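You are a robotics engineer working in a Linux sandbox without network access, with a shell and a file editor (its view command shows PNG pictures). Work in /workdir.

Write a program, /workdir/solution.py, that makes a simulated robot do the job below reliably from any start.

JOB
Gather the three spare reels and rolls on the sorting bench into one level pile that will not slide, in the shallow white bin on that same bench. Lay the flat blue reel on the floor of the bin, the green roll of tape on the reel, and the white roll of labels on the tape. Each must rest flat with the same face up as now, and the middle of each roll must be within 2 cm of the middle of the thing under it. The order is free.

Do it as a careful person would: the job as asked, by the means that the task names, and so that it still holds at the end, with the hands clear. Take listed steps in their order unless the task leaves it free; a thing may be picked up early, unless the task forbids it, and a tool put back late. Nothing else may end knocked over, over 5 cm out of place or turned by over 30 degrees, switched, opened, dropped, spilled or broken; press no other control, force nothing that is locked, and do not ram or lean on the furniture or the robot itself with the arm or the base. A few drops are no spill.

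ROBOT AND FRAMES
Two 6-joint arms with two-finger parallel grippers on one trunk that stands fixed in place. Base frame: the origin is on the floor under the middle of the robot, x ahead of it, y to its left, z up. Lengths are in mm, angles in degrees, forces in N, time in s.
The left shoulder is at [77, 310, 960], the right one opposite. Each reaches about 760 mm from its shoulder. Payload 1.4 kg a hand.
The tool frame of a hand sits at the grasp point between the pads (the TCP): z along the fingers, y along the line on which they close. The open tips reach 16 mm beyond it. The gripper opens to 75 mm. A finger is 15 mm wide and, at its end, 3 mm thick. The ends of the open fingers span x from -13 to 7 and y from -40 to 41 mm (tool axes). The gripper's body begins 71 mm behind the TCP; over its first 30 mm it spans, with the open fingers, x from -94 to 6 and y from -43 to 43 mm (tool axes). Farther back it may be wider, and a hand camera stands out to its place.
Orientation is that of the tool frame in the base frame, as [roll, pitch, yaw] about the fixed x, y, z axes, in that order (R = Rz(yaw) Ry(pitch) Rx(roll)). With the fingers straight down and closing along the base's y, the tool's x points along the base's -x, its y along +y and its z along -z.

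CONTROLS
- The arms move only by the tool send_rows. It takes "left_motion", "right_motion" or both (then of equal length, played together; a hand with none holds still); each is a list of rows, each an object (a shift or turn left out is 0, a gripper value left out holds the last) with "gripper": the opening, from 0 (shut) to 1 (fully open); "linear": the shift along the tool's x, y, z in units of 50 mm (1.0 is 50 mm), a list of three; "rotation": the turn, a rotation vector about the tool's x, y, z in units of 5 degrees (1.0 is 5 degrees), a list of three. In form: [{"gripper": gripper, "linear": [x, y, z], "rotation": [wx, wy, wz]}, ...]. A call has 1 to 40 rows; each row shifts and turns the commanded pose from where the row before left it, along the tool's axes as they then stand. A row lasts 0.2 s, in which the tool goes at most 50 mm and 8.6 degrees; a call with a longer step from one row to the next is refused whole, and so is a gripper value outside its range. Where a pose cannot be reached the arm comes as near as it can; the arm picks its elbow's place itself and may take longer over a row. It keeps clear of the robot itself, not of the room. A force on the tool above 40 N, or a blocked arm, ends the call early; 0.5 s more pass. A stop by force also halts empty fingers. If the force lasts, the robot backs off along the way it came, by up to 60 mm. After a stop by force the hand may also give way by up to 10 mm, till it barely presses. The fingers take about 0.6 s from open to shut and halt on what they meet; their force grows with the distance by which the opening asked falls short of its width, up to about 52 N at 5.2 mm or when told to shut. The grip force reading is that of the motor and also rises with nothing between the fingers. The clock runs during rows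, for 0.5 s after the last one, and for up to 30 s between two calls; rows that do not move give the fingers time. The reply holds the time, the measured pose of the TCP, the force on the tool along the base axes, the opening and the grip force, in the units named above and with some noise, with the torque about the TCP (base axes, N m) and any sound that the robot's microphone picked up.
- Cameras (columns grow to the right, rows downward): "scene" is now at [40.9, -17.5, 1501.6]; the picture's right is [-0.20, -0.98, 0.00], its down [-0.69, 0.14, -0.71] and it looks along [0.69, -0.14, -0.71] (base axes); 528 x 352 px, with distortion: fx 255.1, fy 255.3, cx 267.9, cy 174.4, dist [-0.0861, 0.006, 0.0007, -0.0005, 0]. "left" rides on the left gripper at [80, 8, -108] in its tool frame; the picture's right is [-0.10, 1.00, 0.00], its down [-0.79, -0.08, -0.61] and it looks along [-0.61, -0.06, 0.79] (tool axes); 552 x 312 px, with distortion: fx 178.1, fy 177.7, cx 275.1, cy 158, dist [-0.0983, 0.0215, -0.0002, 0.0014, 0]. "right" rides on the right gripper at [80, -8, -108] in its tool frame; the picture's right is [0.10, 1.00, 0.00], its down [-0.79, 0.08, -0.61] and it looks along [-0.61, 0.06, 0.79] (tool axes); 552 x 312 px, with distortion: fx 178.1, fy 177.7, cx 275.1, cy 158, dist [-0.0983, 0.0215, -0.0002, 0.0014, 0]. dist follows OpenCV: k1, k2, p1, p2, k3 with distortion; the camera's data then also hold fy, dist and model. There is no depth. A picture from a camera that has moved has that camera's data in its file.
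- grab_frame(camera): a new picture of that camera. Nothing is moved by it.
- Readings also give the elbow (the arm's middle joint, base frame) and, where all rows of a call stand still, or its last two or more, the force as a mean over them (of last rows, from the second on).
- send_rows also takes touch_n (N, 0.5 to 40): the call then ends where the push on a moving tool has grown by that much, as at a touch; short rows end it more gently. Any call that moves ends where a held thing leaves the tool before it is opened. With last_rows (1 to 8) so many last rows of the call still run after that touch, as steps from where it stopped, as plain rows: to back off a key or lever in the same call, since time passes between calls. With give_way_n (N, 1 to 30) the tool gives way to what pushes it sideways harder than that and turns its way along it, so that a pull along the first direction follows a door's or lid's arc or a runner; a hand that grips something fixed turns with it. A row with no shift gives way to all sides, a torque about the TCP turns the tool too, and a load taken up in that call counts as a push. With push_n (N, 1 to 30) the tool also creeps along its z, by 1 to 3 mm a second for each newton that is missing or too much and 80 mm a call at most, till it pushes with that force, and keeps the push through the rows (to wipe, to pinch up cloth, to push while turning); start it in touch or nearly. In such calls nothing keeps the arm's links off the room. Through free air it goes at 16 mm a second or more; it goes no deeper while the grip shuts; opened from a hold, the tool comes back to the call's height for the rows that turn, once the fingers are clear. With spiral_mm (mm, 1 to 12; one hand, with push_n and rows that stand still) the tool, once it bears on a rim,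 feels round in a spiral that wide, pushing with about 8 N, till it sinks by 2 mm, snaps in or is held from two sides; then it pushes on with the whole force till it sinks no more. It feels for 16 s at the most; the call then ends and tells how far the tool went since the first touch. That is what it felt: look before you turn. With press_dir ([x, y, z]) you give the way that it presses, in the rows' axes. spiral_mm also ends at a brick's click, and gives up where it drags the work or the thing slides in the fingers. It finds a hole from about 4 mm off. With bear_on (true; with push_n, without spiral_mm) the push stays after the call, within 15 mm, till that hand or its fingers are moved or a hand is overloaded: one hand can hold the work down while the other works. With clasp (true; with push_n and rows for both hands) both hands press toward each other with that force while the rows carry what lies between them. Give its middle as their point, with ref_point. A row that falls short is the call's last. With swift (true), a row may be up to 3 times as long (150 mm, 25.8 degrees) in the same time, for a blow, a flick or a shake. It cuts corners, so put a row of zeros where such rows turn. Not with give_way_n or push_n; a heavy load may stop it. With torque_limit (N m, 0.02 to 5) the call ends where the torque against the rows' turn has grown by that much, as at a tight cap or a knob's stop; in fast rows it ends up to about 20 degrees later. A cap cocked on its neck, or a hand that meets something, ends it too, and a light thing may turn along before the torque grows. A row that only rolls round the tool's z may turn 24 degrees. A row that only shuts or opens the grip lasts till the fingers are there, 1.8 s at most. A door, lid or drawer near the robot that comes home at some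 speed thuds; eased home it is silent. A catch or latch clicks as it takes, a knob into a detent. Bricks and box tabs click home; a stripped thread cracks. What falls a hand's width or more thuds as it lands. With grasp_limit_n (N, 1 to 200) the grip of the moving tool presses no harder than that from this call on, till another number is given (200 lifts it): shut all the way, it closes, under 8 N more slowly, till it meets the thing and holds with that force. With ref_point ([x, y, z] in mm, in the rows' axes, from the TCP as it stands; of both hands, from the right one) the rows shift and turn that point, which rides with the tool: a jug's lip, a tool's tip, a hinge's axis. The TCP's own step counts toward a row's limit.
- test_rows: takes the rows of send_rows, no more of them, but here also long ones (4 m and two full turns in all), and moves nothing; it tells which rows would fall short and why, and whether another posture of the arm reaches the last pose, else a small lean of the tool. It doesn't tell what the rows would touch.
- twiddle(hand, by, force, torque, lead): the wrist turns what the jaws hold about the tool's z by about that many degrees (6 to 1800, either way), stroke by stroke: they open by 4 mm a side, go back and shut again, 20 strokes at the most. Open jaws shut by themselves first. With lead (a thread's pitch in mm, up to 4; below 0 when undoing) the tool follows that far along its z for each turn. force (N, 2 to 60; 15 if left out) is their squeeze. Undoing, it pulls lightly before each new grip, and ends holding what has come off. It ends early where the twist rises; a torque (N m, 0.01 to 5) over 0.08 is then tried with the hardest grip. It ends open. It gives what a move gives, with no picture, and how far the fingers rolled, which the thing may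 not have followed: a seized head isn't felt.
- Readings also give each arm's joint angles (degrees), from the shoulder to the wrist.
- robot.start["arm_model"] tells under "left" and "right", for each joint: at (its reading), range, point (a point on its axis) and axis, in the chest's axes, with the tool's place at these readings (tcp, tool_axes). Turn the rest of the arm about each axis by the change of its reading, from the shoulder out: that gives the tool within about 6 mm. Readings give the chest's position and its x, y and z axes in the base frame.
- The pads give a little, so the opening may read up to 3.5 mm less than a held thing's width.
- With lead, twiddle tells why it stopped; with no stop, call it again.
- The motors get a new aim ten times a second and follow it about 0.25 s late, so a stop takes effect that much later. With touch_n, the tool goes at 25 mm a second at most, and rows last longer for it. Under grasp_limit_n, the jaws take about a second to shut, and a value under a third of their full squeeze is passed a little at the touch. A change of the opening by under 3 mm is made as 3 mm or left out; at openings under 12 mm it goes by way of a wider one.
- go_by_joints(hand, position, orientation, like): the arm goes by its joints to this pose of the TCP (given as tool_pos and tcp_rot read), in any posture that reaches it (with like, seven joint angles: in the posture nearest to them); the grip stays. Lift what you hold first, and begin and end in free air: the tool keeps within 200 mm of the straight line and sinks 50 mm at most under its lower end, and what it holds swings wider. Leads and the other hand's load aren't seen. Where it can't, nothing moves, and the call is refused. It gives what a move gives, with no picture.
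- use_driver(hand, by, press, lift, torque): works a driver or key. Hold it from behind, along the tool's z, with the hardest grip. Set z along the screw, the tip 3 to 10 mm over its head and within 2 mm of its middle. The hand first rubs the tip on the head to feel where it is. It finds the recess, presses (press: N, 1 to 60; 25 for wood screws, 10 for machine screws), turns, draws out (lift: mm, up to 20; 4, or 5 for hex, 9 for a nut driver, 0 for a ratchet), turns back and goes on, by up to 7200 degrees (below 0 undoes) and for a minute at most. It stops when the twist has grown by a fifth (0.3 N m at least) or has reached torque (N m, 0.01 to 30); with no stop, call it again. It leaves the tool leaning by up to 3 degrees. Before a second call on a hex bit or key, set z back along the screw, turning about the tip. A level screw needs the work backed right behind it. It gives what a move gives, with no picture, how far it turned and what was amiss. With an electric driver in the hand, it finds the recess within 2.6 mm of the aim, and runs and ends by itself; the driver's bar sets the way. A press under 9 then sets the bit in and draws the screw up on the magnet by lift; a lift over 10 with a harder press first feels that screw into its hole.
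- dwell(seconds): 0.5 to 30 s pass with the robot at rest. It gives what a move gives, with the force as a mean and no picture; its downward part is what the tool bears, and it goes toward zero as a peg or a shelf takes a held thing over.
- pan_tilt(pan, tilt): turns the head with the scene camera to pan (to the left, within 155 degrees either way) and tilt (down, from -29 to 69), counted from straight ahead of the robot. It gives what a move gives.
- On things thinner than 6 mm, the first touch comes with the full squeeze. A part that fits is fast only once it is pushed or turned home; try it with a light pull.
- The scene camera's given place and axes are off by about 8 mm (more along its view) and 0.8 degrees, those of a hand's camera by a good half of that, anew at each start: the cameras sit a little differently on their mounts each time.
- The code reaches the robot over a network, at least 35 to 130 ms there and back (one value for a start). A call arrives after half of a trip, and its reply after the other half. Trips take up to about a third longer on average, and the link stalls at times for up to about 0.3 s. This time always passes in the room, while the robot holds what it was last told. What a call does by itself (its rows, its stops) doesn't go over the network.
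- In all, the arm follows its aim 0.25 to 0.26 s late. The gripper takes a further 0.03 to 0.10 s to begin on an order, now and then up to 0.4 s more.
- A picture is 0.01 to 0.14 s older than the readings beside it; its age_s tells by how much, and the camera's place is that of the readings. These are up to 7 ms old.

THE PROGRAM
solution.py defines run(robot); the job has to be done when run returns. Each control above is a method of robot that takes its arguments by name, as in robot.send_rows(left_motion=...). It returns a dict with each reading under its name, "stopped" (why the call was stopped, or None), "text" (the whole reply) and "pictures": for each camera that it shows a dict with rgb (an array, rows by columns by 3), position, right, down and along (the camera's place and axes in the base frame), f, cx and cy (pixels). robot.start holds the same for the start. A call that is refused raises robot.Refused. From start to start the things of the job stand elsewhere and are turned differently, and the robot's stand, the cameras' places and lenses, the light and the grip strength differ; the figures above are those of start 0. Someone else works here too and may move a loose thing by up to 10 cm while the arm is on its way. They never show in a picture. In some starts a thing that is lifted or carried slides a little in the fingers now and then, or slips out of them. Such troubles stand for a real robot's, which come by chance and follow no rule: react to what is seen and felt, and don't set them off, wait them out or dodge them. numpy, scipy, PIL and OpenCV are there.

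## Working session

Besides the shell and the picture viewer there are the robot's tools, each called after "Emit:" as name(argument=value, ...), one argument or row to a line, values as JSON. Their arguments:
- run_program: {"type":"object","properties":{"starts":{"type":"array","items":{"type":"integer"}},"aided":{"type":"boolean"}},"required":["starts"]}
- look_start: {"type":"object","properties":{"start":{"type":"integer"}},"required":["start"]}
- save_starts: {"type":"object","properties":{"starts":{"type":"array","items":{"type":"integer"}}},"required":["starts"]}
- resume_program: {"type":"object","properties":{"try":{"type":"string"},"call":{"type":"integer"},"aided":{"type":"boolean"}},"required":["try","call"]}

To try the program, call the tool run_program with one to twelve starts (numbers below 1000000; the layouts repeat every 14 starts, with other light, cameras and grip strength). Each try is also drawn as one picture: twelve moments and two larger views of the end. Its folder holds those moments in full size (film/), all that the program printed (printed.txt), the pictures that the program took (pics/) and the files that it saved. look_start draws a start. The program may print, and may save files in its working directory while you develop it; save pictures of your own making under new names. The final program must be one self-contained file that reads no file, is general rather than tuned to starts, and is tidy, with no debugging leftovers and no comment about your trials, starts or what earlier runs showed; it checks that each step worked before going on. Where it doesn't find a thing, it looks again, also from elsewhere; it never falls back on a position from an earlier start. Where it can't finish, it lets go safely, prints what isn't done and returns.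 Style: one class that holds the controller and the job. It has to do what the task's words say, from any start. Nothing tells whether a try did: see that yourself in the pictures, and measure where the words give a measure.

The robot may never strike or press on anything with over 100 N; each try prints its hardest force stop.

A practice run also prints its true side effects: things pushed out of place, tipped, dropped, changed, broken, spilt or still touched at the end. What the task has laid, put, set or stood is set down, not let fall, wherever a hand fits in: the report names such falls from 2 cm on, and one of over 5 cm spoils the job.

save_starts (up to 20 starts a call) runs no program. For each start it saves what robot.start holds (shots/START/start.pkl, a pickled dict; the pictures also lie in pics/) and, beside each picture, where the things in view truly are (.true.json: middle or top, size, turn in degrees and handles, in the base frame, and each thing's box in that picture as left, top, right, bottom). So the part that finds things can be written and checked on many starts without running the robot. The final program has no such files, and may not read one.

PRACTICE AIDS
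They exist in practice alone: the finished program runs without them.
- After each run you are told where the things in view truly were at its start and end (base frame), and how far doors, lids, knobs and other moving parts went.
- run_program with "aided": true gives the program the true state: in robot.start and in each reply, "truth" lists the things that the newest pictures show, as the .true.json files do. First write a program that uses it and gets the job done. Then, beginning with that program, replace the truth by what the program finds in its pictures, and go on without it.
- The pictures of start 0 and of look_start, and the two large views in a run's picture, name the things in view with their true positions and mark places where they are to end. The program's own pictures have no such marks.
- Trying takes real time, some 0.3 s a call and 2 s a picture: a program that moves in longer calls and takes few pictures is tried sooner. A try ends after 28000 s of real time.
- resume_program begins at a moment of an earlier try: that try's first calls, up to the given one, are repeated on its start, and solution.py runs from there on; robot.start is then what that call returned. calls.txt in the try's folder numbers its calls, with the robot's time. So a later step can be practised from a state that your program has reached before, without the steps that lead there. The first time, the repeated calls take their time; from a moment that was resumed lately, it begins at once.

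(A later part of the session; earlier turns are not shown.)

```bash
cd /workdir; cut -c1-210 runs/005_start3/trace.txt | grep -v "fit .* q0.[0-3]" | head -170
```

```text
recover
  park left
    #1 t4.2 l 18 rows -> [ 150.4  553.5 1038.9] F [ 0.8  0.2 -0.9] gap 75.0 0.0 
  park right
    #2 t9.0 r 21 rows -> [ 153.3 -555.  1040.5] F [ 2.6 -2.5  1.3] gap 75.0 0.1 
survey
  park left
  park right
  #4 PIC 1 scene reel[488.  -4. 831.] t0 tape[ 438. -113.  829.] t0 labels[ 410. -402.  842.] t0 bin[ 581. -182.  845.] t0
  fit bin q0.86 [ 584.5 -177.2  873.2] moved [-1.5  0.8  3.2] n [-0.2  0.1] doubt [1.5 0.7 1.7 0.3]
  fit reel q0.65 [497.4   3.1 842.1] moved [-2.6  3.1  0.1] n [-0.1 -0. ] doubt [0.9 0.4 1.  0.5]
  fit reel q0.65 [497.3   3.2 842.2] moved [-0.1  0.   0.1] n [-0.1 -0.1] doubt [0.9 0.4 1.  0.5]
  fit tape q0.96 [ 443.7 -106.8  839.1] moved [ 1.7 -0.8  0.1] n [-0. -0.] doubt [0.7 0.4 1.  0.5]
  fit tape q0.96 [ 443.6 -106.8  839.2] moved [-0.1  0.   0.1] n [-0.1 -0. ] doubt [0.7 0.4 1.  0.5]
  fit labels q0.97 [ 409.6 -397.4  865.1] moved [-0.4  2.6  0.1] n [-0.  -0.1] doubt [0.7 0.7 1.  0.5]
  fit labels q0.97 [ 409.6 -397.3  865.1] moved [-0.   0.   0.1] n [-0.  -0.1] doubt [0.7 0.7 1.  0.5]
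carry reel
  approach reel
    plan reel
      => {cost=3.3 hand=right tilt=20 take=34.7 put=-1.8 top=[ 584.5 -177.2  845. ] last=True}
    park left
    look_from_above right reel [497.3   3.2 842. ] 34.7 20
      travel right [477.5 -10.6 931.9] R(h35 t20.0 r0.0)
        #5 t17.1 r 27 rows -> [478.5 -10.  933. ] F [-5.9 -4.8 -3. ] gap 75.0 0.1 
      #6 PIC 2 right reel[488.  -4. 831.] t0 tape[ 438. -113.  829.] t0 labels[ 410. -402.  842.] t0 bin[ 581. -182.  845.] t0
      fit 75.0 q0.80 [ 2.  -5.6 -7.6] moved [ 0.   0.4 -3.6] n [ 0. -0.] doubt [0.2 0.1 0.6 0. ]
      sight right view reel [497.3   3.2 842. ] 45.0
        fit reel q0.95 [484.1 -10.6 836.9] moved [ 5.8  5.2 -5.1] n [ 2.5 -0.7] doubt [0.3 0.3 0.7 0.9]
        fit reel q0.94 [484.1 -10.7 836.8] moved [ 0.  -0.1 -0. ] n [ 2.6 -0.9] doubt [0.3 0.3 0.7 0.9]
        fit reel q0.41 [497.2  -0.8 824.2] moved [ -0.1  -4.  -17.8] n [8.3 5.3] doubt [1.  0.8 2.1 1.6]
        => [488.4 -12.2 837.2]
      => [488.4 -12.2 837.2]
    plan reel
      => {cost=2.7 hand=right tilt=20 take=33.9 put=-3.2 top=[ 584.5 -177.2  845. ] last=True}
    park left
    look_from_above right reel [488.4 -12.2 842. ] 33.9 20
      travel right [468.4 -25.7 931.9] R(h34 t20.0 r0.0)
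        #7 t18.5 r 3 rows -> [466.7 -25.5 918.1] F [ 1.1  1.8 -1.6] gap 75.0 0.1 
      #8 PIC 3 right reel[488.  -4. 831.] t0 tape[ 438. -113.  829.] t0 labels[ 410. -402.  842.] t0 bin[ 581. -182.  845.] t0
      fit 75.0 q0.86 [ 1.6 -5.7 -7.6] moved [-0.4  0.3  0.4] n [ 0. -0.] doubt [0.2 0.1 0.7 0. ]
      sight right view reel [488.4 -12.2 842. ] 45.0
        fit reel q0.96 [489.2 -13.4 838.9] moved [ 3.8  5.9 -3.1] n [0.2 0.2] doubt [0.4 0.3 0.7 0.8]
        fit reel q0.96 [489.2 -13.4 838.9] moved [ 0.  0. -0.] n [0.2 0.2] doubt [0.4 0.3 0.7 0.8]
        fit reel q0.96 [489.2 -13.4 838.9] moved [ 0.8 -1.1 -3.1] n [0.2 0.2] doubt [0.4 0.3 0.7 0.8]
        => [489.5 -13.1 839. ]
      => [489.5 -13.1 839. ]
    => ({cost=2.7 hand=right tilt=20 take=33.9 put=-3.2 top=[ 584.5 -177.2  845. ] last=True}, [489.5 -13.1 839. ])
  pick reel {cost=2.7 hand=right tilt=20 take=33.9 put=-3.2 top=[ 584.5 -177.2  845. ] last=True} [489.5 -13.1 839. ]
    settle right [467.8 -27.6 874. ] R(h34 t20.0 r0.0) (6, 2.0, 6)
      #9 t20.1 r 4 rows -> [468.9 -25.9 879.1] F [5.1 3.2 1. ] gap 75.0 0.1 
    track right reel [489.5 -13.1 839. ]
      #10 PIC 4 right reel[488.  -4. 831.] t0 tape[ 438. -113.  829.] t0 labels[ 410. -402.  842.] t0 bin[ 581. -182.  845.] t0
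      fit reel q0.91 [490.  -12.1 838.5] moved [ 0.5  1.  -0.6] n [0.1 0.1] doubt [0.5 0.3 0.5 0.5]
      => [490.1 -12.  838.5]
    settle right [468.4 -26.6 838.4] R(h34 t20.0 r0.0) (5, 1.0, 2.5)
      #11 t21.6 r 4 rows -> [468.3 -26.2 852.5] F [-0.1  0.3  2. ] gap 75.0 0.2 
      #12 t22.6 r 2 rows -> [466.7 -27.6 836. ] F [-5.6 -3.1 -0.2] gap 75.0 0.0 
    track right reel [490.1 -12.  838.5]
      #13 PIC 5 right reel[488.  -4. 831.] t0 tape[ 438. -113.  829.] t0 labels[ 410. -402.  842.] t0 bin[ 581. -182.  845.] t0
      fit reel q0.78 [490.7 -10.8 838.9] moved [0.6 1.2 0.4] n [-0.1  0.4] doubt [0.5 0.4 0.3 0.5]
      => [490.7 -10.8 839. ]
    settle right [487.3 -13.1 838.9] R(h34 t20.0 r0.0) (3, 1.5, 2.5)
      #14 t23.9 r 3 rows -> [484.1 -16.  836.5] F [-5.5 -4.1 -0.5] gap 75.0 0.1 
      #15 t25.0 r 2 rows -> [492.3 -10.5 838.2] F [1.5 0.6 1.3] gap 75.0 0.0 
      #16 t26.0 r 2 rows -> [488.5 -12.9 837.5] F [-0.9 -1.1  0.4] gap 75.0 0.0 
    track right reel [490.7 -10.8 839. ]
      #17 PIC 6 right reel[488.  -4. 831.] t0 tape[ 438. -113.  829.] t0 labels[ 410. -402.  842.] t0 bin[ 581. -182.  845.] t0
      fit reel q0.81 [488.4  -9.5 839.5] moved [-2.4  1.3  0.5] n [-0.2 -0.6] doubt [0.5 0.4 0.4 0.4]
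      => [488.4  -9.5 839.4]
    settle right [485.  -11.8 839.4] R(h34 t20.0 r0.0) (3, 1.5, 2.5)
      #18 t27.1 r 2 rows -> [488.  -12.1 836.8] F [6.8 2.7 1.1] gap 74.9 0.2 
      #19 t28.1 r 2 rows -> [485.9 -12.  837. ] F [ 4.6  1.6 -0.5] gap 75.0 0.1 
    track right reel [488.4  -9.5 839.4]
      #20 PIC 7 right reel[488.  -4. 831.] t0 tape[ 438. -113.  829.] t0 labels[ 410. -402.  842.] t0 bin[ 581. -182.  845.] t0
      fit reel q0.81 [488.4  -9.  839.4] moved [0.1 0.5 0. ] n [-0.1  0.1] doubt [0.4 0.4 0.4 0.4]
      => [488.4  -9.  839.4]
    #21 t29.8 r 2 rows -> [483.5 -12.3 836.9] F [-0.7 -2.3  0. ] gap 68.0 25.9 
  travel right [ 570.8 -193.1  914.5] R(h-3 t19.8 r0.2)
    #22 t31.2 r 4 rows -> [479.3 -15.2 900.7] F [-2.  -1.6 -3.3] gap 68.0 25.5 
    #23 t34.0 r 11 rows -> [ 571.  -186.9  924.2] F [-1.9 -0.1 -1.4] gap 68.0 25.4 
  #24 PIC 8 right reel[ 573. -182.  920.] t2 tape[ 438. -113.  829.] t0 labels[ 410. -402.  842.] t0 bin[ 581. -182.  845.] t0
  measure_load view
    fit reel q0.73 [ 577.4 -187.5  925.5] moved [ 0.5 -0.2 -1.3] n [-1.8 -1.3] doubt [0.5 0.2 0.4 0.6]
  sight_bin right view
    fit bin q0.98 [ 580.3 -187.6  867.1] moved [ 1.6  3.8 -2.9] n [1.2 0.6] doubt [0.3 0.5 0.2 0.3]
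    => [ 580.3 -187.6  820.1]
  set_down [ 580.3 -187.6  842.1] -3.2
    settle right [ 566.1 -188.7  924.2] R(h-3 t18.9 r0.0) (4, 4, 10)
      #25 t35.2 r 2 rows -> [ 565.4 -188.7  922.7] F [-11.7  -4.4  -3.3] gap 68.0 25.7 
    #26 t37.0 r 6 rows -> [ 575.9 -186.3  864.7] F [ 0.4 -0.1  3.3] gap 68.0 25.8 
    #27 t38.0 r 2 rows -> [ 572.  -188.8  855.6] F [-8.7 -2.2 -0.9] gap 68.0 26.2 
    #28 t39.0 r 2 rows -> [ 576.2 -186.9  854.7] F [-1.8  0.2  0.9] gap 68.0 26.6 
    #29 t40.0 r 2 rows -> [ 574.  -187.1  845.8] F [-9.3 -1.4 -1.2] gap 68.0 26.3 
    #30 t41.0 r 2 rows -> [ 575.2 -187.   843.8] F [1.3 0.8 0.7] gap 68.0 25.4 
    #31 t42.0 r 2 rows -> [ 574.3 -187.   840.1] F [1.9 0.9 2.8] gap 68.0 26.2 
    #32 t43.0 r 2 rows -> [ 574.3 -187.6  839.7] F [-4.1 -0.4  2.6] gap 68.0 25.8 
    #33 t44.0 r 2 rows -> [ 574.3 -187.3  839.7] F [5.9 1.5 5.3] gap 68.0 25.6 
    #34 t45.0 r 2 rows -> [ 574.6 -187.9  839.5] F [6.4 1.3 8.3] gap 68.0 25.8 
    #35 t46.0 r 2 rows -> [ 574.9 -188.1  839.6] F [-8.7 -2.1  1.1] gap 68.0 26.4 
    #36 t47.2 r 2 rows -> [ 574.9 -187.8  838.8] F [-7.1 -0.7  0.3] gap 74.9 0.0 
    #37 t48.8 r 5 rows -> [ 562.8 -188.3  851.8] F [ 7.   2.3 -0.6] gap 75.0 0.0 
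  look_from_above right reel [ 580.3 -187.6  842.1] -3.2 20
    travel right [ 556.2 -186.3  932. ] R(h-3 t20.0 r0.0)
      #38 t50.0 r 3 rows -> [ 560.7 -188.6  880.1] F [ 0.3 -0.1 -1.3] gap 75.0 0.0 
      #39 t51.4 r 4 rows -> [ 554.2 -185.7  935.7] F [6.9 0.2 1.2] gap 75.0 0.0 
    #40 PIC 9 right reel[ 577. -184.  835.] t0 tape[ 438. -113.  829.] t0 labels[ 410. -402.  842.] t0 bin[ 581. -182.  845.] t0
    fit 75.0 q0.96 [ 1.3 -5.5 -7.2] moved [-0.7  0.5  0.8] n [-0. -0.] doubt [0.2 0.1 0.6 0. ]
    sight right view reel [ 580.3 -187.6  842.1] 45.0
      fit reel q0.95 [ 576.6 -188.7  840.6] moved [ 5.3  1.9 -1.5] n [2.1 1.3] doubt [0.5 0.2 0.8 0.9]
      fit reel q0.96 [ 576.6 -188.7  840.6] moved [-0. -0.  0.] n [2.2 1.1] doubt [0.5 0.2 0.8 0.9]
      fit reel q0.95 [ 576.6 -188.7  840.6] moved [-3.7 -1.1 -1.5] n [2.  1.3] doubt [0.5 0.2 0.8 0.9]
      => [ 580.1 -186.9  841.5]
    => [ 580.1 -186.9  841.5]
carry tape
  approach tape
    plan tape
      => {cost=2.0 hand=right tilt=20 take=25.2 put=-2.7 top=[ 588.  -170.7  864. ] last=True}
    park left
    look_from_above right tape [ 435.8 -123.   839. ] 25.2 20
      travel right [ 414.  -133.3  931.9] R(h25 t20.0 r0.0)
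        #41 t53.6 r 7 rows -> [ 417.4 -136.1  934.5] F [4.4 1.4 0.7] gap 75.0 0.0 
      #42 PIC 10 right reel[ 577. -184.  835.] t0 tape[ 438. -113.  829.] t0 labels[ 410. -402.  842.] t0 bin[ 581. -182.  845.] t0
      fit 75.0 q1.00 [ 1.3 -5.8 -8.2] moved [-0.7  0.2  3.8] n [ 0. -0.] doubt [0.2 0.1 0.6 0. ]
      sight right view tape [ 435.8 -123.   839. ] 45.0
        fit tape q0.90 [ 437.7 -115.1  836.7] moved [ 2.9  3.  -2.3] n [-0.8 -2.3] doubt [0.5 0.3 0.8 1. ]
        fit tape q0.90 [ 437.8 -115.   836.7] moved [ 0.   0.  -0.1] n [-0.9 -2.4] doubt [0.5 0.3 0.8 1. ]
        fit tape q0.90 [ 437.7 -115.1  836.8] moved [ 1.9  8.  -2.2] n [-0.8 -2.3] doubt [0.5 0.3 0.8 1. ]
        => [ 436.3 -119.2  835.6]
      => [ 436.3 -119.2  835.6]
    => ({cost=2.0 hand=right tilt=20 take=25.2 put=-2.7 top=[ 588.  -170.7  864. ] last=True}, [ 436.3 -119.2  835.6])
  pick tape {cost=2.0 hand=right tilt=20 take=25.2 put=-2.7 top=[ 588.  -170.7  864. ] last=True} [ 436.3 -119.2  835.6]
    settle right [ 412.7 -130.3  873.5] R(h25 t20.0 r0.0) (6, 2.0, 6)
      #43 t55.5 r 6 rows -> [ 412.3 -128.8  879.3] F [ 0.5 -0.5  1.7] gap 75.0 0.1 
    track right tape [ 436.3 -119.2  835.6]
      #44 PIC 11 right reel[ 577. -184.  835.] t0 tape[ 438. -113.  829.] t0 labels[ 410. -402.  842.] t0 bin[ 581. -182.  845.] t0
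      fit tape q0.93 [ 436.5 -118.3  834.6] moved [ 0.2  0.9 -1. ] n [0.  0.2] doubt [0.5 0.3 0.5 0.5]
      => [ 436.5 -118.2  834.7]
    settle right [ 412.9 -129.3  837.6] R(h25 t20.0 r0.0) (5, 1.0, 2.5)
      #45 t57.1 r 4 rows -> [ 412.9 -128.4  837.4] F [-0.6 -0.4  1.9] gap 75.0 0.0 
    track right tape [ 436.5 -118.2  834.7]
      #46 PIC 12 right reel[ 577. -184.  835.] t0 tape[ 438. -113.  829.] t0 labels[ 410. -402.  842.] t0 bin[ 581. -182.  845.] t0
      fit tape q0.57 [ 437.3 -118.4  835. ] moved [ 0.8 -0.2  0.3] n [0.3 0.1] doubt [0.6 0.3 0.4 0.6]
      => [ 437.3 -118.4  835.1]
    settle right [ 433.6 -120.1  838. ] R(h25 t20.0 r0.0) (3, 1.5, 2.5)
      #47 t58.4 r 3 rows -> [ 432.1 -119.4  835.3] F [-4.8 -1.5 -0.3] gap 75.0 0.0 
      #48 t59.4 r 2 rows -> [ 432.6 -119.7  837.1] F [-3.6 -1.1 -0.2] gap 75.0 0.0 
    track right tape [ 437.3 -118.4  835.1]
      #49 PIC 13 right reel[ 577. -184.  835.] t0 tape[ 438. -113.  829.] t0 labels[ 410. -402.  842.] t0 bin[ 581. -182.  845.] t0
      fit tape q0.61 [ 437.5 -119.2  835.8] moved [ 0.2 -0.8  0.7] n [-0.2  0. ] doubt [0.5 0.3 0.4 0.6]
      => [ 437.5 -119.2  835.8]
    #50 t61.3 r 2 rows -> [ 433.6 -119.   838.6] F [-3.7 -1.4 -0.6] gap 59.4 25.4 
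  travel right [ 577.1 -182.9  921.8] R(h-3 t19.6 r0.1)
    #51 t62.7 r 4 rows -> [ 432.7 -121.   902.3] F [ 0.9  0.8 -2.8] gap 59.4 25.4 
    #52 t65.1 r 9 rows -> [ 568.6 -182.3  930.6] F [6.5 1.8 1.6] gap 59.4 25.6 
  #53 PIC 14 right reel[ 577. -184.  835.] t0 tape[ 573. -177.  923.] t2 labels[ 410. -402.  842.] t0 bin[ 581. -182.  845.] t0
  measure_load view
  sight right view reel [ 580.6 -183.1  845. ] 45.0
    fit reel q0.93 [ 574.9 -192.2  836.7] moved [ 9.3  3.9 -8.3] n [1.4 1.6] doubt [0.4 0.2 0.7 0.9]
    fit reel q0.93 [ 574.9 -192.1  836.6] moved [ 0.   0.  -0.1] n [1.4 1.8] doubt [0.4 0.2 0.7 0.9]
    fit reel q0.93 [ 574.9 -192.1  836.7] moved [-5.7 -9.  -8.3] n [1.4 1.7] doubt [0.4 0.2 0.7 0.9]
    => [ 577.3 -189.2  836.6]
  set_down [ 577.3 -189.2  855.6] -2.7
    settle right [ 566.  -190.7  930.6] R(h-3 t19.6 r0.1) (4, 4, 10)
      #54 t66.3 r 2 rows -> [ 564.3 -187.6  931.4] F [ 1.9  0.7 -0.3] gap 59.4 25.5 
    #55 t67.9 r 5 rows -> [ 571.  -191.   873.3] F [-9.7 -1.7 -3.3] gap 59.4 26.0 
    #56 t68.9 r 2 rows -> [ 579.8 -188.8  870.1] F [-6.4 -0.9 -0.6] gap 59.4 26.2 
    #57 t69.9 r 2 rows -> [ 578.8 -188.7  866.6] F [6.  0.9 2.6] gap 59.4 25.9 
    #58 t70.9 r 2 rows -> [ 578.4 -189.2  866.2] F [8.2 1.  3.9] gap 59.4 26.1 
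    #59 t71.9 r 2 rows -> [ 577.8 -189.   865.9] F [0.9 0.8 2.3] gap 59.4 25.8 
    #60 t72.9 r 2 rows -> [ 571.2 -189.6  865.6] F [-4.7 -1.2  2.6] gap 59.4 25.5 
```

View /workdir/runs/005_start3/film.png

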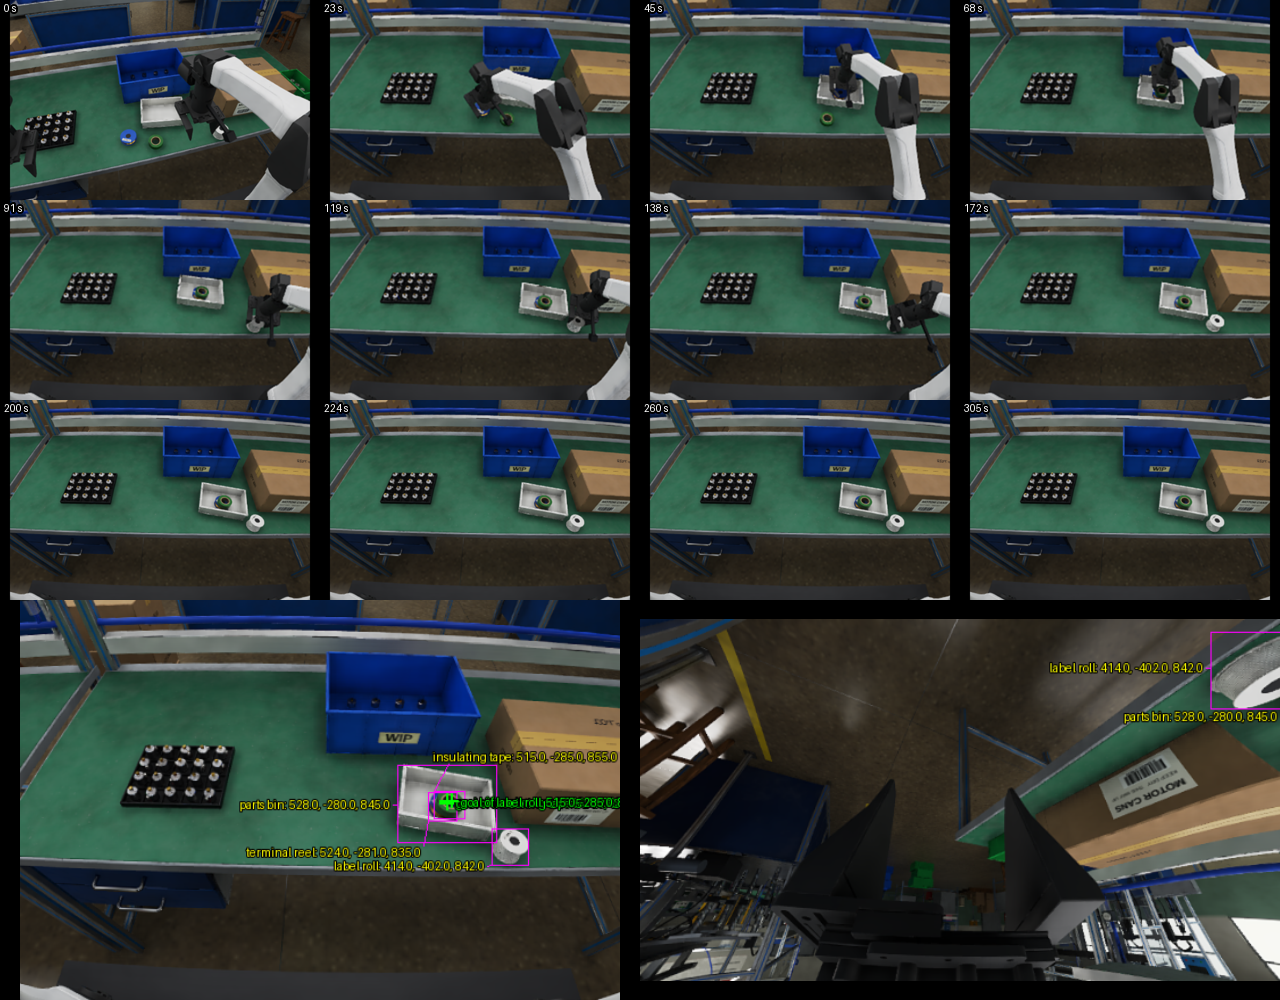

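```bash
cd /workdir; cut -c1-200 runs/005_start3/trace.txt | grep -v "fit .* q0.[0-3]" | sed -n '171,290p' | sed 's/^ *//'
```

```text
#61 t73.9 r 2 rows -> [ 564.4 -190.9  866.9] F [-8.6 -3.   0.8] gap 59.4 26.5 
#62 t75.1 r 2 rows -> [ 561.2 -191.6  862. ] F [-6.7 -1.1 -1. ] gap 75.0 0.1 
#63 t76.7 r 5 rows -> [ 548.2 -193.   880.2] F [5.3 1.1 0.1] gap 75.0 0.0 
look_from_above right tape [ 577.3 -189.2  855.6] -2.7 20
travel right [ 553.2 -188.1  948.5] R(h-3 t20.0 r0.0)
#64 t77.7 r 2 rows -> [ 548.8 -192.9  911.4] F [8.3 1.7 2.3] gap 75.0 0.2 
#65 t78.9 r 3 rows -> [ 552.  -189.2  939. ] F [5.4 0.8 0.3] gap 75.0 0.0 
#66 PIC 15 right reel[ 577. -184.  835.] t0 tape[ 568. -188.  855.] t0 labels[ 410. -402.  842.] t0 bin[ 581. -182.  845.] t0
fit 75.0 q0.96 [ 1.3 -5.8 -7.1] moved [-0.7  0.2  0.9] n [-0. -0.] doubt [0.2 0.1 0.6 0. ]
sight right view tape [ 577.3 -189.2  855.6] 45.0
fit tape q0.71 [ 569.3 -190.   864.1] moved [-5.   0.2  8.6] n [-1.1 -0.6] doubt [1.  0.2 1.2 1. ]
fit tape q0.71 [ 569.2 -190.   864.2] moved [-0.1  0.   0.1] n [-1.1 -0.6] doubt [1.  0.2 1.2 1. ]
fit tape q0.71 [ 569.4 -190.1  864. ] moved [-7.9 -0.8  8.4] n [-1.2 -0.6] doubt [1.  0.2 1.2 1. ]
=> [ 567.8 -190.9  863.9]
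=> [ 567.8 -190.9  863.9]
carry labels
approach labels
plan labels
=> {cost=1.9 hand=right tilt=20 take=-17.8 put=12.1 top=[ 575.1 -178.5  909. ] last=True}
park left
look_from_above right labels [ 402.2 -409.8  865. ] -17.8 20
travel right [ 379.3 -402.4  945.9] R(h-18 t20.0 r0.0)
#67 t81.7 r 10 rows -> [ 374.6 -398.9  948. ] F [1.8 0.5 0.3] gap 75.0 0.0 
#68 PIC 16 right reel[ 577. -184.  835.] t0 tape[ 568. -188.  855.] t0 labels[ 410. -402.  842.] t0 bin[ 581. -182.  845.] t0
fit 75.0 q0.73 [ 1.  -5.3 -7.3] moved [-1.   0.7  0.7] n [-0. -0.] doubt [0.3 0.1 0.9 0. ]
sight right view labels [ 402.2 -409.8  865. ] 45.0
fit labels q0.93 [ 411.8 -400.   860.8] moved [ 6.6 -3.2 -4.2] n [-0.1 -0.2] doubt [0.7 0.3 0.7 0.7]
fit labels q0.93 [ 411.8 -400.   860.7] moved [ 0. -0. -0.] n [-0.1 -0.2] doubt [0.7 0.3 0.7 0.7]
fit labels q0.93 [ 411.8 -400.   860.8] moved [ 9.5  9.8 -4.2] n [-0.1 -0.2] doubt [0.7 0.3 0.7 0.7]
=> [ 411.7 -400.3  860.7]
=> [ 411.7 -400.3  860.7]
plan labels
=> {cost=1.9 hand=right tilt=20 take=-15.9 put=12.9 top=[ 575.1 -178.5  909. ] last=True}
park left
look_from_above right labels [ 411.7 -400.3  865. ] -15.9 20
travel right [ 388.5 -393.7  945.9] R(h-16 t20.0 r0.0)
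#69 t83.1 r 3 rows -> [ 388.8 -395.7  949.8] F [-4.  -0.2 -1.6] gap 75.0 0.1 
#70 PIC 17 right reel[ 577. -184.  835.] t0 tape[ 568. -188.  855.] t0 labels[ 410. -402.  842.] t0 bin[ 581. -182.  845.] t0
fit 75.0 q0.79 [ 1.  -5.7 -6.9] moved [ 1.   0.3 -2.9] n [-0. -0.] doubt [0.2 0.1 0.8 0. ]
sight right view labels [ 411.7 -400.3  865. ] 45.0
fit labels q0.90 [ 412.  -398.4  860.7] moved [ 7.2 -3.1 -4.3] n [-0.3  0. ] doubt [0.6 0.3 0.7 0.7]
fit labels q0.90 [ 412.  -398.4  860.6] moved [ 0. -0. -0.] n [-0.3  0. ] doubt [0.6 0.3 0.7 0.7]
fit labels q0.90 [ 412.  -398.4  860.6] moved [ 0.3  1.9 -4.4] n [-0.2 -0. ] doubt [0.6 0.3 0.7 0.7]
=> [ 411.6 -398.4  860.5]
=> [ 411.6 -398.4  860.5]
=> ({cost=1.9 hand=right tilt=20 take=-15.9 put=12.9 top=[ 575.1 -178.5  909. ] last=True}, [ 411.6 -398.4  860.5])
pick labels {cost=1.9 hand=right tilt=20 take=-15.9 put=12.9 top=[ 575.1 -178.5  909. ] last=True} [ 411.6 -398.4  860.5]
settle right [ 386.5 -391.3  886.4] R(h-16 t20.0 r0.0) (6, 2.0, 6)
#71 t85.1 r 6 rows -> [ 391.5 -389.9  890.4] F [-0.7 -1.7  1.6] gap 75.0 0.1 
#72 t86.1 r 2 rows -> [ 387.3 -390.   885.3] F [-0.6  0.2  1.1] gap 75.0 0.1 
track right labels [ 411.6 -398.4  860.5]
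#73 PIC 18 right reel[ 577. -184.  835.] t0 tape[ 568. -188.  855.] t0 labels[ 410. -402.  842.] t0 bin[ 581. -182.  845.] t0
fit labels q0.89 [ 411.7 -401.1  860.4] moved [ 0.1 -2.6 -0.1] n [ 0. -0.] doubt [0.5 0.3 0.4 0.5]
=> [ 411.7 -401.1  860.4]
settle right [ 386.6 -393.9  886.4] R(h-16 t20.0 r0.0) (6, 2.0, 6)
#74 t87.2 r 2 rows -> [ 386.5 -392.5  884.7] F [1.  0.8 0.5] gap 75.0 0.1 
track right labels [ 411.7 -401.1  860.4]
#75 PIC 19 right reel[ 577. -184.  835.] t0 tape[ 568. -188.  855.] t0 labels[ 410. -402.  842.] t0 bin[ 581. -182.  845.] t0
fit labels q0.89 [ 411.4 -400.9  861. ] moved [-0.3  0.1  0.6] n [ 0. -0.] doubt [0.5 0.2 0.4 0.5]
=> [ 411.5 -401.   861. ]
settle right [ 386.4 -393.8  851.9] R(h-16 t20.0 r0.0) (5, 1.0, 2.5)
#76 t88.7 r 4 rows -> [ 387.3 -395.3  854.9] F [-0.7  0.8  0.2] gap 75.0 0.1 
#77 t89.7 r 2 rows -> [ 386.2 -394.6  852.2] F [0.4 0.7 2.3] gap 75.0 0.1 
track right labels [ 411.5 -401.   861. ]
#78 PIC 20 right reel[ 577. -184.  835.] t0 tape[ 568. -188.  855.] t0 labels[ 410. -402.  842.] t0 bin[ 581. -182.  845.] t0
fit labels q0.90 [ 412.4 -401.5  860.6] moved [ 0.9 -0.5 -0.4] n [-0.  -0.3] doubt [0.5 0.3 0.2 0.5]
=> [ 412.4 -401.4  860.6]
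settle right [ 408.5 -400.3  851.6] R(h-16 t20.0 r0.0) (3, 1.5, 2.5)
#79 t91.0 r 3 rows -> [ 405.  -400.2  847.1] F [-2.2  1.7  1. ] gap 75.0 0.0 
#80 t92.0 r 2 rows -> [ 408.9 -400.4  850.3] F [-2.7  0.7 -1.4] gap 75.0 0.0 
track right labels [ 412.4 -401.4  860.6]
#81 PIC 21 right reel[ 577. -184.  835.] t0 tape[ 568. -188.  855.] t0 labels[ 410. -402.  842.] t0 bin[ 581. -182.  845.] t0
fit labels q0.81 [ 412.8 -400.8  860.9] moved [0.4 0.7 0.2] n [-0.1 -0.1] doubt [0.4 0.3 0.2 0.5]
=> [ 412.8 -400.7  860.9]
#82 t94.2 r 2 rows -> [ 409.1 -400.1  850.3] F [-0.3  0.8  0.8] gap 59.2 26.4 
travel right [ 573.5 -180.4  953.4] R(h13 t19.8 r0.1)
#83 t95.4 r 3 rows -> [ 404.7 -398.5  883.5] F [ 1.1  0.3 -4.1] gap 59.2 25.5 
#84 t99.0 r 15 rows -> [ 552.8 -188.8  948. ] F [ 5.7  0.8 -0.7] gap 59.2 26.3 
#85 PIC 22 right reel[ 577. -184.  835.] t0 tape[ 568. -188.  855.] t0 labels[ 569. -183.  959.] t3 bin[ 581. -182.  845.] t0
measure_load view
fit labels q0.68 [ 556.1 -187.7  959.5] moved [-0.6  0.1  1.1] n [1.2 1. ] doubt [0.5 0.3 0.3 0.6]
sight right view tape [ 577.1 -179.5  864. ] 45.0
fit tape q0.73 [ 546.1 -195.5  842.4] moved [  9.9  -1.  -21.6] n [4.4 0.8] doubt [0.8 0.2 1.5 1.2]
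fit tape q0.72 [ 546.2 -195.5  842.3] moved [ 0.1  0.  -0.1] n [4.5 0.8] doubt [0.8 0.2 1.5 1.2]
=> [ 554.5 -194.1  842. ]
set_down [ 554.5 -194.1  887. ] 12.9
settle right [ 551.4 -195.   948. ] R(h13 t19.7 r0.2) (4, 4, 10)
#86 t100.1 r 2 rows -> [ 555.3 -187.8  957.5] F [6.2 0.4 0.3] gap 59.2 26.3  right hand out of reach, approached as far as the arm can
#87 t100.9 r 2 rows -> [ 553.1 -189.3  953.5] F [-3.8 -1.2 -2. ] gap 59.2 25.8  right hand out of reach, approached as far as the arm can
#88 t101.7 r 2 rows -> [ 552.2 -189.8  956.8] F [-3.1 -1.5 -1.2] gap 59.2 26.2  right hand out of reach, approached as far as the arm can
#89 t102.5 r 2 rows -> [ 554.6 -189.5  961.8] F [-4.8 -0.1  0.6] gap 59.2 25.6  right hand out of reach, approached as far as the arm can
#90 t103.3 r 3 rows -> [ 549.7 -191.   953.9] F [ 1.5  1.1 -0.6] gap 59.2 25.8  right hand out of reach, approached as far as the arm can
#91 t105.1 r 6 rows -> [ 552.5 -193.5  899.2] F [-7.8 -1.1  0.1] gap 59.2 25.8 
#92 t106.1 r 2 rows -> [ 554.4 -194.1  898.9] F [-5.8  0.1  1. ] gap 59.2 25.7 
#93 t107.1 r 2 rows -> [ 553.8 -194.   898.7] F [8.6 1.6 7.1] gap 59.2 25.5 
#94 t108.1 r 2 rows -> [ 553.9 -194.2  898.3] F [-3.4 -0.4  4.6] gap 59.2 26.0 
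!! RuntimeError('something is in the way of the white label roll')
!! RuntimeError('something is in the way of the white label roll')
PRINT Looking again: something is in the way of the white label roll.
recover
travel right [ 409.7 -400.   874.3] R(h-16 t19.7 r0.2)
#95 t109.4 r 3 rows -> [ 542.3 -197.4  897.8] F [ 3.3  1.3 -0.9] gap 59.2 25.8 
#96 t113.2 r 16 rows -> [ 416.3 -399.5  881.4] F [-0.9  0.   0.7] gap 59.2 26.5 
set_down [ 412.8 -400.7  860.9] -15.9
settle right [ 409.7 -400.   881.4] R(h-16 t19.7 r0.2) (4, 4, 10)
#97 t114.2 r 2 rows -> [ 407.2 -398.3  878.5] F [-4.1  2.9 -1. ] gap 59.2 26.0 
#98 t115.2 r 2 rows -> [ 413.7 -400.6  870.3] F [-0.2  0.8  0.3] gap 59.2 26.2 
#99 t116.2 r 2 rows -> [ 410.3 -400.5  864.5] F [1.1 0.5 0.7] gap 59.2 26.3 
#100 t117.2 r 2 rows -> [ 408.1 -400.4  857.7] F [-1.7  1.1  0.1] gap 59.2 26.7 
#101 t118.2 r 2 rows -> [ 410.3 -401.1  854. ] F [ 0.1 -0.4  0.4] gap 59.2 25.7 
#102 t119.2 r 2 rows -> [ 410.9 -399.9  852.7] F [0.4 0.5 4. ] gap 59.2 26.4 
#103 t120.2 r 2 rows -> [ 410.6 -400.8  852.3] F [2.5 0.  6.4] gap 59.2 26.1 
#104 t121.2 r 2 rows -> [ 411.3 -401.2  852.2] F [1.7 0.2 8.3] gap 59.2 25.8 
#105 t122.2 r 2 rows -> [ 411.2 -401.3  852.4] F [-1.   1.   2.5] gap 59.2 26.0 
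#106 t123.4 r 2 rows -> [ 410.2 -401.2  850.6] F [-1.9  0.3  1.2] gap 75.0 0.0 
#107 t125.0 r 5 rows -> [ 393.8 -395.8  869.2] F [ 2.1  0.2 -2.7] gap 75.0 0.0 
park left
park right
#108 t128.6 r 15 rows -> [ 153.5 -559.  1040.7] F [ 1.  -2.5  0.4] gap 75.0 0.0 
survey
```

```bash
cd /workdir; cut -c1-200 runs/005_start5/trace.txt | sed -n '18,75p' | sed 's/^ *//'
```

```text
approach reel
plan reel
=> {cost=5.0 hand=left tilt=20 take=-8.7 put=-61.8 top=[424. -88. 845.] last=True}
park right
look_from_above left reel [558.2  80.8 842. ] -8.7 20
travel left [534.4  84.5 931.9] R(h-9 t20.0 r0.0)
#5 t20.2 l 25 rows -> [526.4  83.  936. ] F [-1.6  1.1  0. ] gap 74.9 0.2 
#6 PIC 2 left reel[572.  94. 831.] t0 tape[409. 255. 829.] t0 labels[ 357. -270.  842.] t0 bin[439. -76. 845.] t0
fit 74.9 q0.96 [ 5.   5.6 -7.9] moved [-1.  -0.4  4.1] n [0. 0.] doubt [0.2 0.1 0.5 0. ]
sight left view reel [558.2  80.8 842. ] 45.0
fit reel q0.87 [572.3 101.1 837.8] moved [ 9.1  1.3 -4.2] n [ 1.8 -2.5] doubt [0.7 0.2 0.8 0.9]
fit reel q0.87 [572.3 101.  837.8] moved [ 0. -0. -0.] n [ 1.8 -2.6] doubt [0.7 0.2 0.8 0.9]
fit reel q0.09 [598.4  77.2 848.3] moved [-2.8 -0.6  6.3] n [ 1.6 -1.1] doubt [3.9 1.1 3.9 3.9]
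fit reel q0.14 [603.1  80.6 844.6] moved [ 4.7  3.3 -3.7] n [ 2.7 -0.7] doubt [3.4 0.9 3.4 3.3]
fit reel q0.09 [528.8 106.2 835.7] moved [-2.4  2.4 -6.3] n [-0.6  0.9] doubt [3.2 1.6 4.6 4.5]
fit reel q0.08 [527.4 104.7 837.5] moved [-1.4 -1.5  1.8] n [-1.2  0.4] doubt [5.4 1.7 7.7 4.4]
fit reel q0.13 [563.4  83.8 840.8] moved [ 5.1  3.  -1.2] n [ 6.4 -1.2] doubt [4.2 0.9 5.5 2.6]
=> [575.3  96.6 838.5]
=> [575.3  96.6 838.5]
plan reel
=> {cost=6.5 hand=left tilt=25 take=-21.5 put=-74.3 top=[424. -88. 845.] last=True}
park right
look_from_above left reel [575.3  96.6 842. ] -21.5 25
travel left [547.4 107.6 932. ] R(h-22 t25.0 r0.0)
#7 t22.1 l 6 rows -> [547.9 107.8 928.7] F [ 2.7 -0.7  0.4] gap 74.9 0.0 
#8 PIC 3 left reel[572.  94. 831.] t0 tape[409. 255. 829.] t0 labels[ 357. -270.  842.] t0 bin[439. -76. 845.] t0
fit 74.9 q0.93 [ 5.   5.9 -7.6] moved [-1.  -0.1  4.4] n [-0.  0.] doubt [0.2 0.1 0.5 0. ]
sight left view reel [575.3  96.6 842. ] 45.0
fit reel q0.91 [574.1  96.  838. ] moved [ 9.8 -1.6 -4. ] n [ 0.6 -0. ] doubt [0.5 0.3 0.7 0.8]
fit reel q0.91 [574.1  96.  838. ] moved [ 0. -0. -0.] n [0.6 0. ] doubt [0.5 0.3 0.7 0.8]
fit reel q0.12 [613.9  79.4 840.7] moved [ 1.6  1.8 -1.3] n [ 0.9 -0.1] doubt [8.3 3.  7.4 4.4]
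fit reel q0.14 [614.3  79.7 840.3] moved [ 0.4  0.3 -0.4] n [1.5 1.1] doubt [8.3 2.9 7.4 4. ]
fit reel q0.10 [578.1 109.4 849.9] moved [-8.3 -0.2  7.9] n [-2.7  2.2] doubt [2.1 0.8 2.5 3.7]
fit reel q0.12 [577.5 109.3 850.8] moved [-0.5 -0.   0.9] n [-3.9  2.1] doubt [2.  0.7 2.4 3.5]
fit reel q0.91 [574.1  96.  838. ] moved [-1.2 -0.6 -4. ] n [ 0.6 -0. ] doubt [0.5 0.3 0.7 0.8]
=> [575.   96.  838.3]
=> [575.   96.  838.3]
=> ({cost=6.5 hand=left tilt=25 take=-21.5 put=-74.3 top=[424. -88. 845.] last=True}, [575.   96.  838.3])
pick reel {cost=6.5 hand=left tilt=25 take=-21.5 put=-74.3 top=[424. -88. 845.] last=True} [575.   96.  838.3]
settle left [549.9 105.9 873.2] R(h-22 t25.0 r0.0) (6, 2.0, 6)
#9 t23.9 l 5 rows -> [551.4 106.5 879. ] F [ 2.1 -0.9  1.4] gap 74.9 0.0 
track left reel [575.   96.  838.3]
#10 PIC 4 left reel[572.  94. 831.] t0 tape[409. 255. 829.] t0 labels[ 357. -270.  842.] t0 bin[439. -76. 845.] t0
fit reel q0.94 [575.4  95.7 837.9] moved [ 0.3 -0.3 -0.4] n [-0.3  0.3] doubt [0.5 0.3 0.4 0.5]
=> [575.2  95.9 837.7]
settle left [550.  105.8 837.7] R(h-22 t25.0 r0.0) (5, 1.0, 2.5)
#11 t25.4 l 4 rows -> [550.6 104.5 839.2] F [ 1.2 -0.7  2.6] gap 74.9 0.0 
#12 t26.3 l 2 rows -> [548.9 106.  834.9] F [ 1.3 -0.4  0.7] gap 74.9 0.2 
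#13 t27.3 l 2 rows -> [549.1 106.3 834.4] F [ 2.8 -1.1  0. ] gap 74.9 0.0 
#14 t28.3 l 2 rows -> [549.1 106.2 834.5] F [-3.9  1.  -1.6] gap 74.9 0.1 
#15 t29.2 l 2 rows -> [549.3 106.3 835. ] F [ 1.  -0.5 -0.9] gap 74.9 0.0 
track left reel [575.2  95.9 837.7]
#16 PIC 5 left reel[572.  94. 831.] t0 tape[409. 255. 829.] t0 labels[ 357. -270.  842.] t0 bin[439. -76. 845.] t0
fit reel q0.45 [576.3  95.3 838. ] moved [ 1.1 -0.5  0.3] n [-0.3 -0.1] doubt [0.6 0.3 0.3 0.5]
!! RuntimeError('the blue reel has moved')
!! RuntimeError('the blue reel has moved')
!! RuntimeError('the blue reel has moved')
PRINT Looking again: the blue reel has moved.
```

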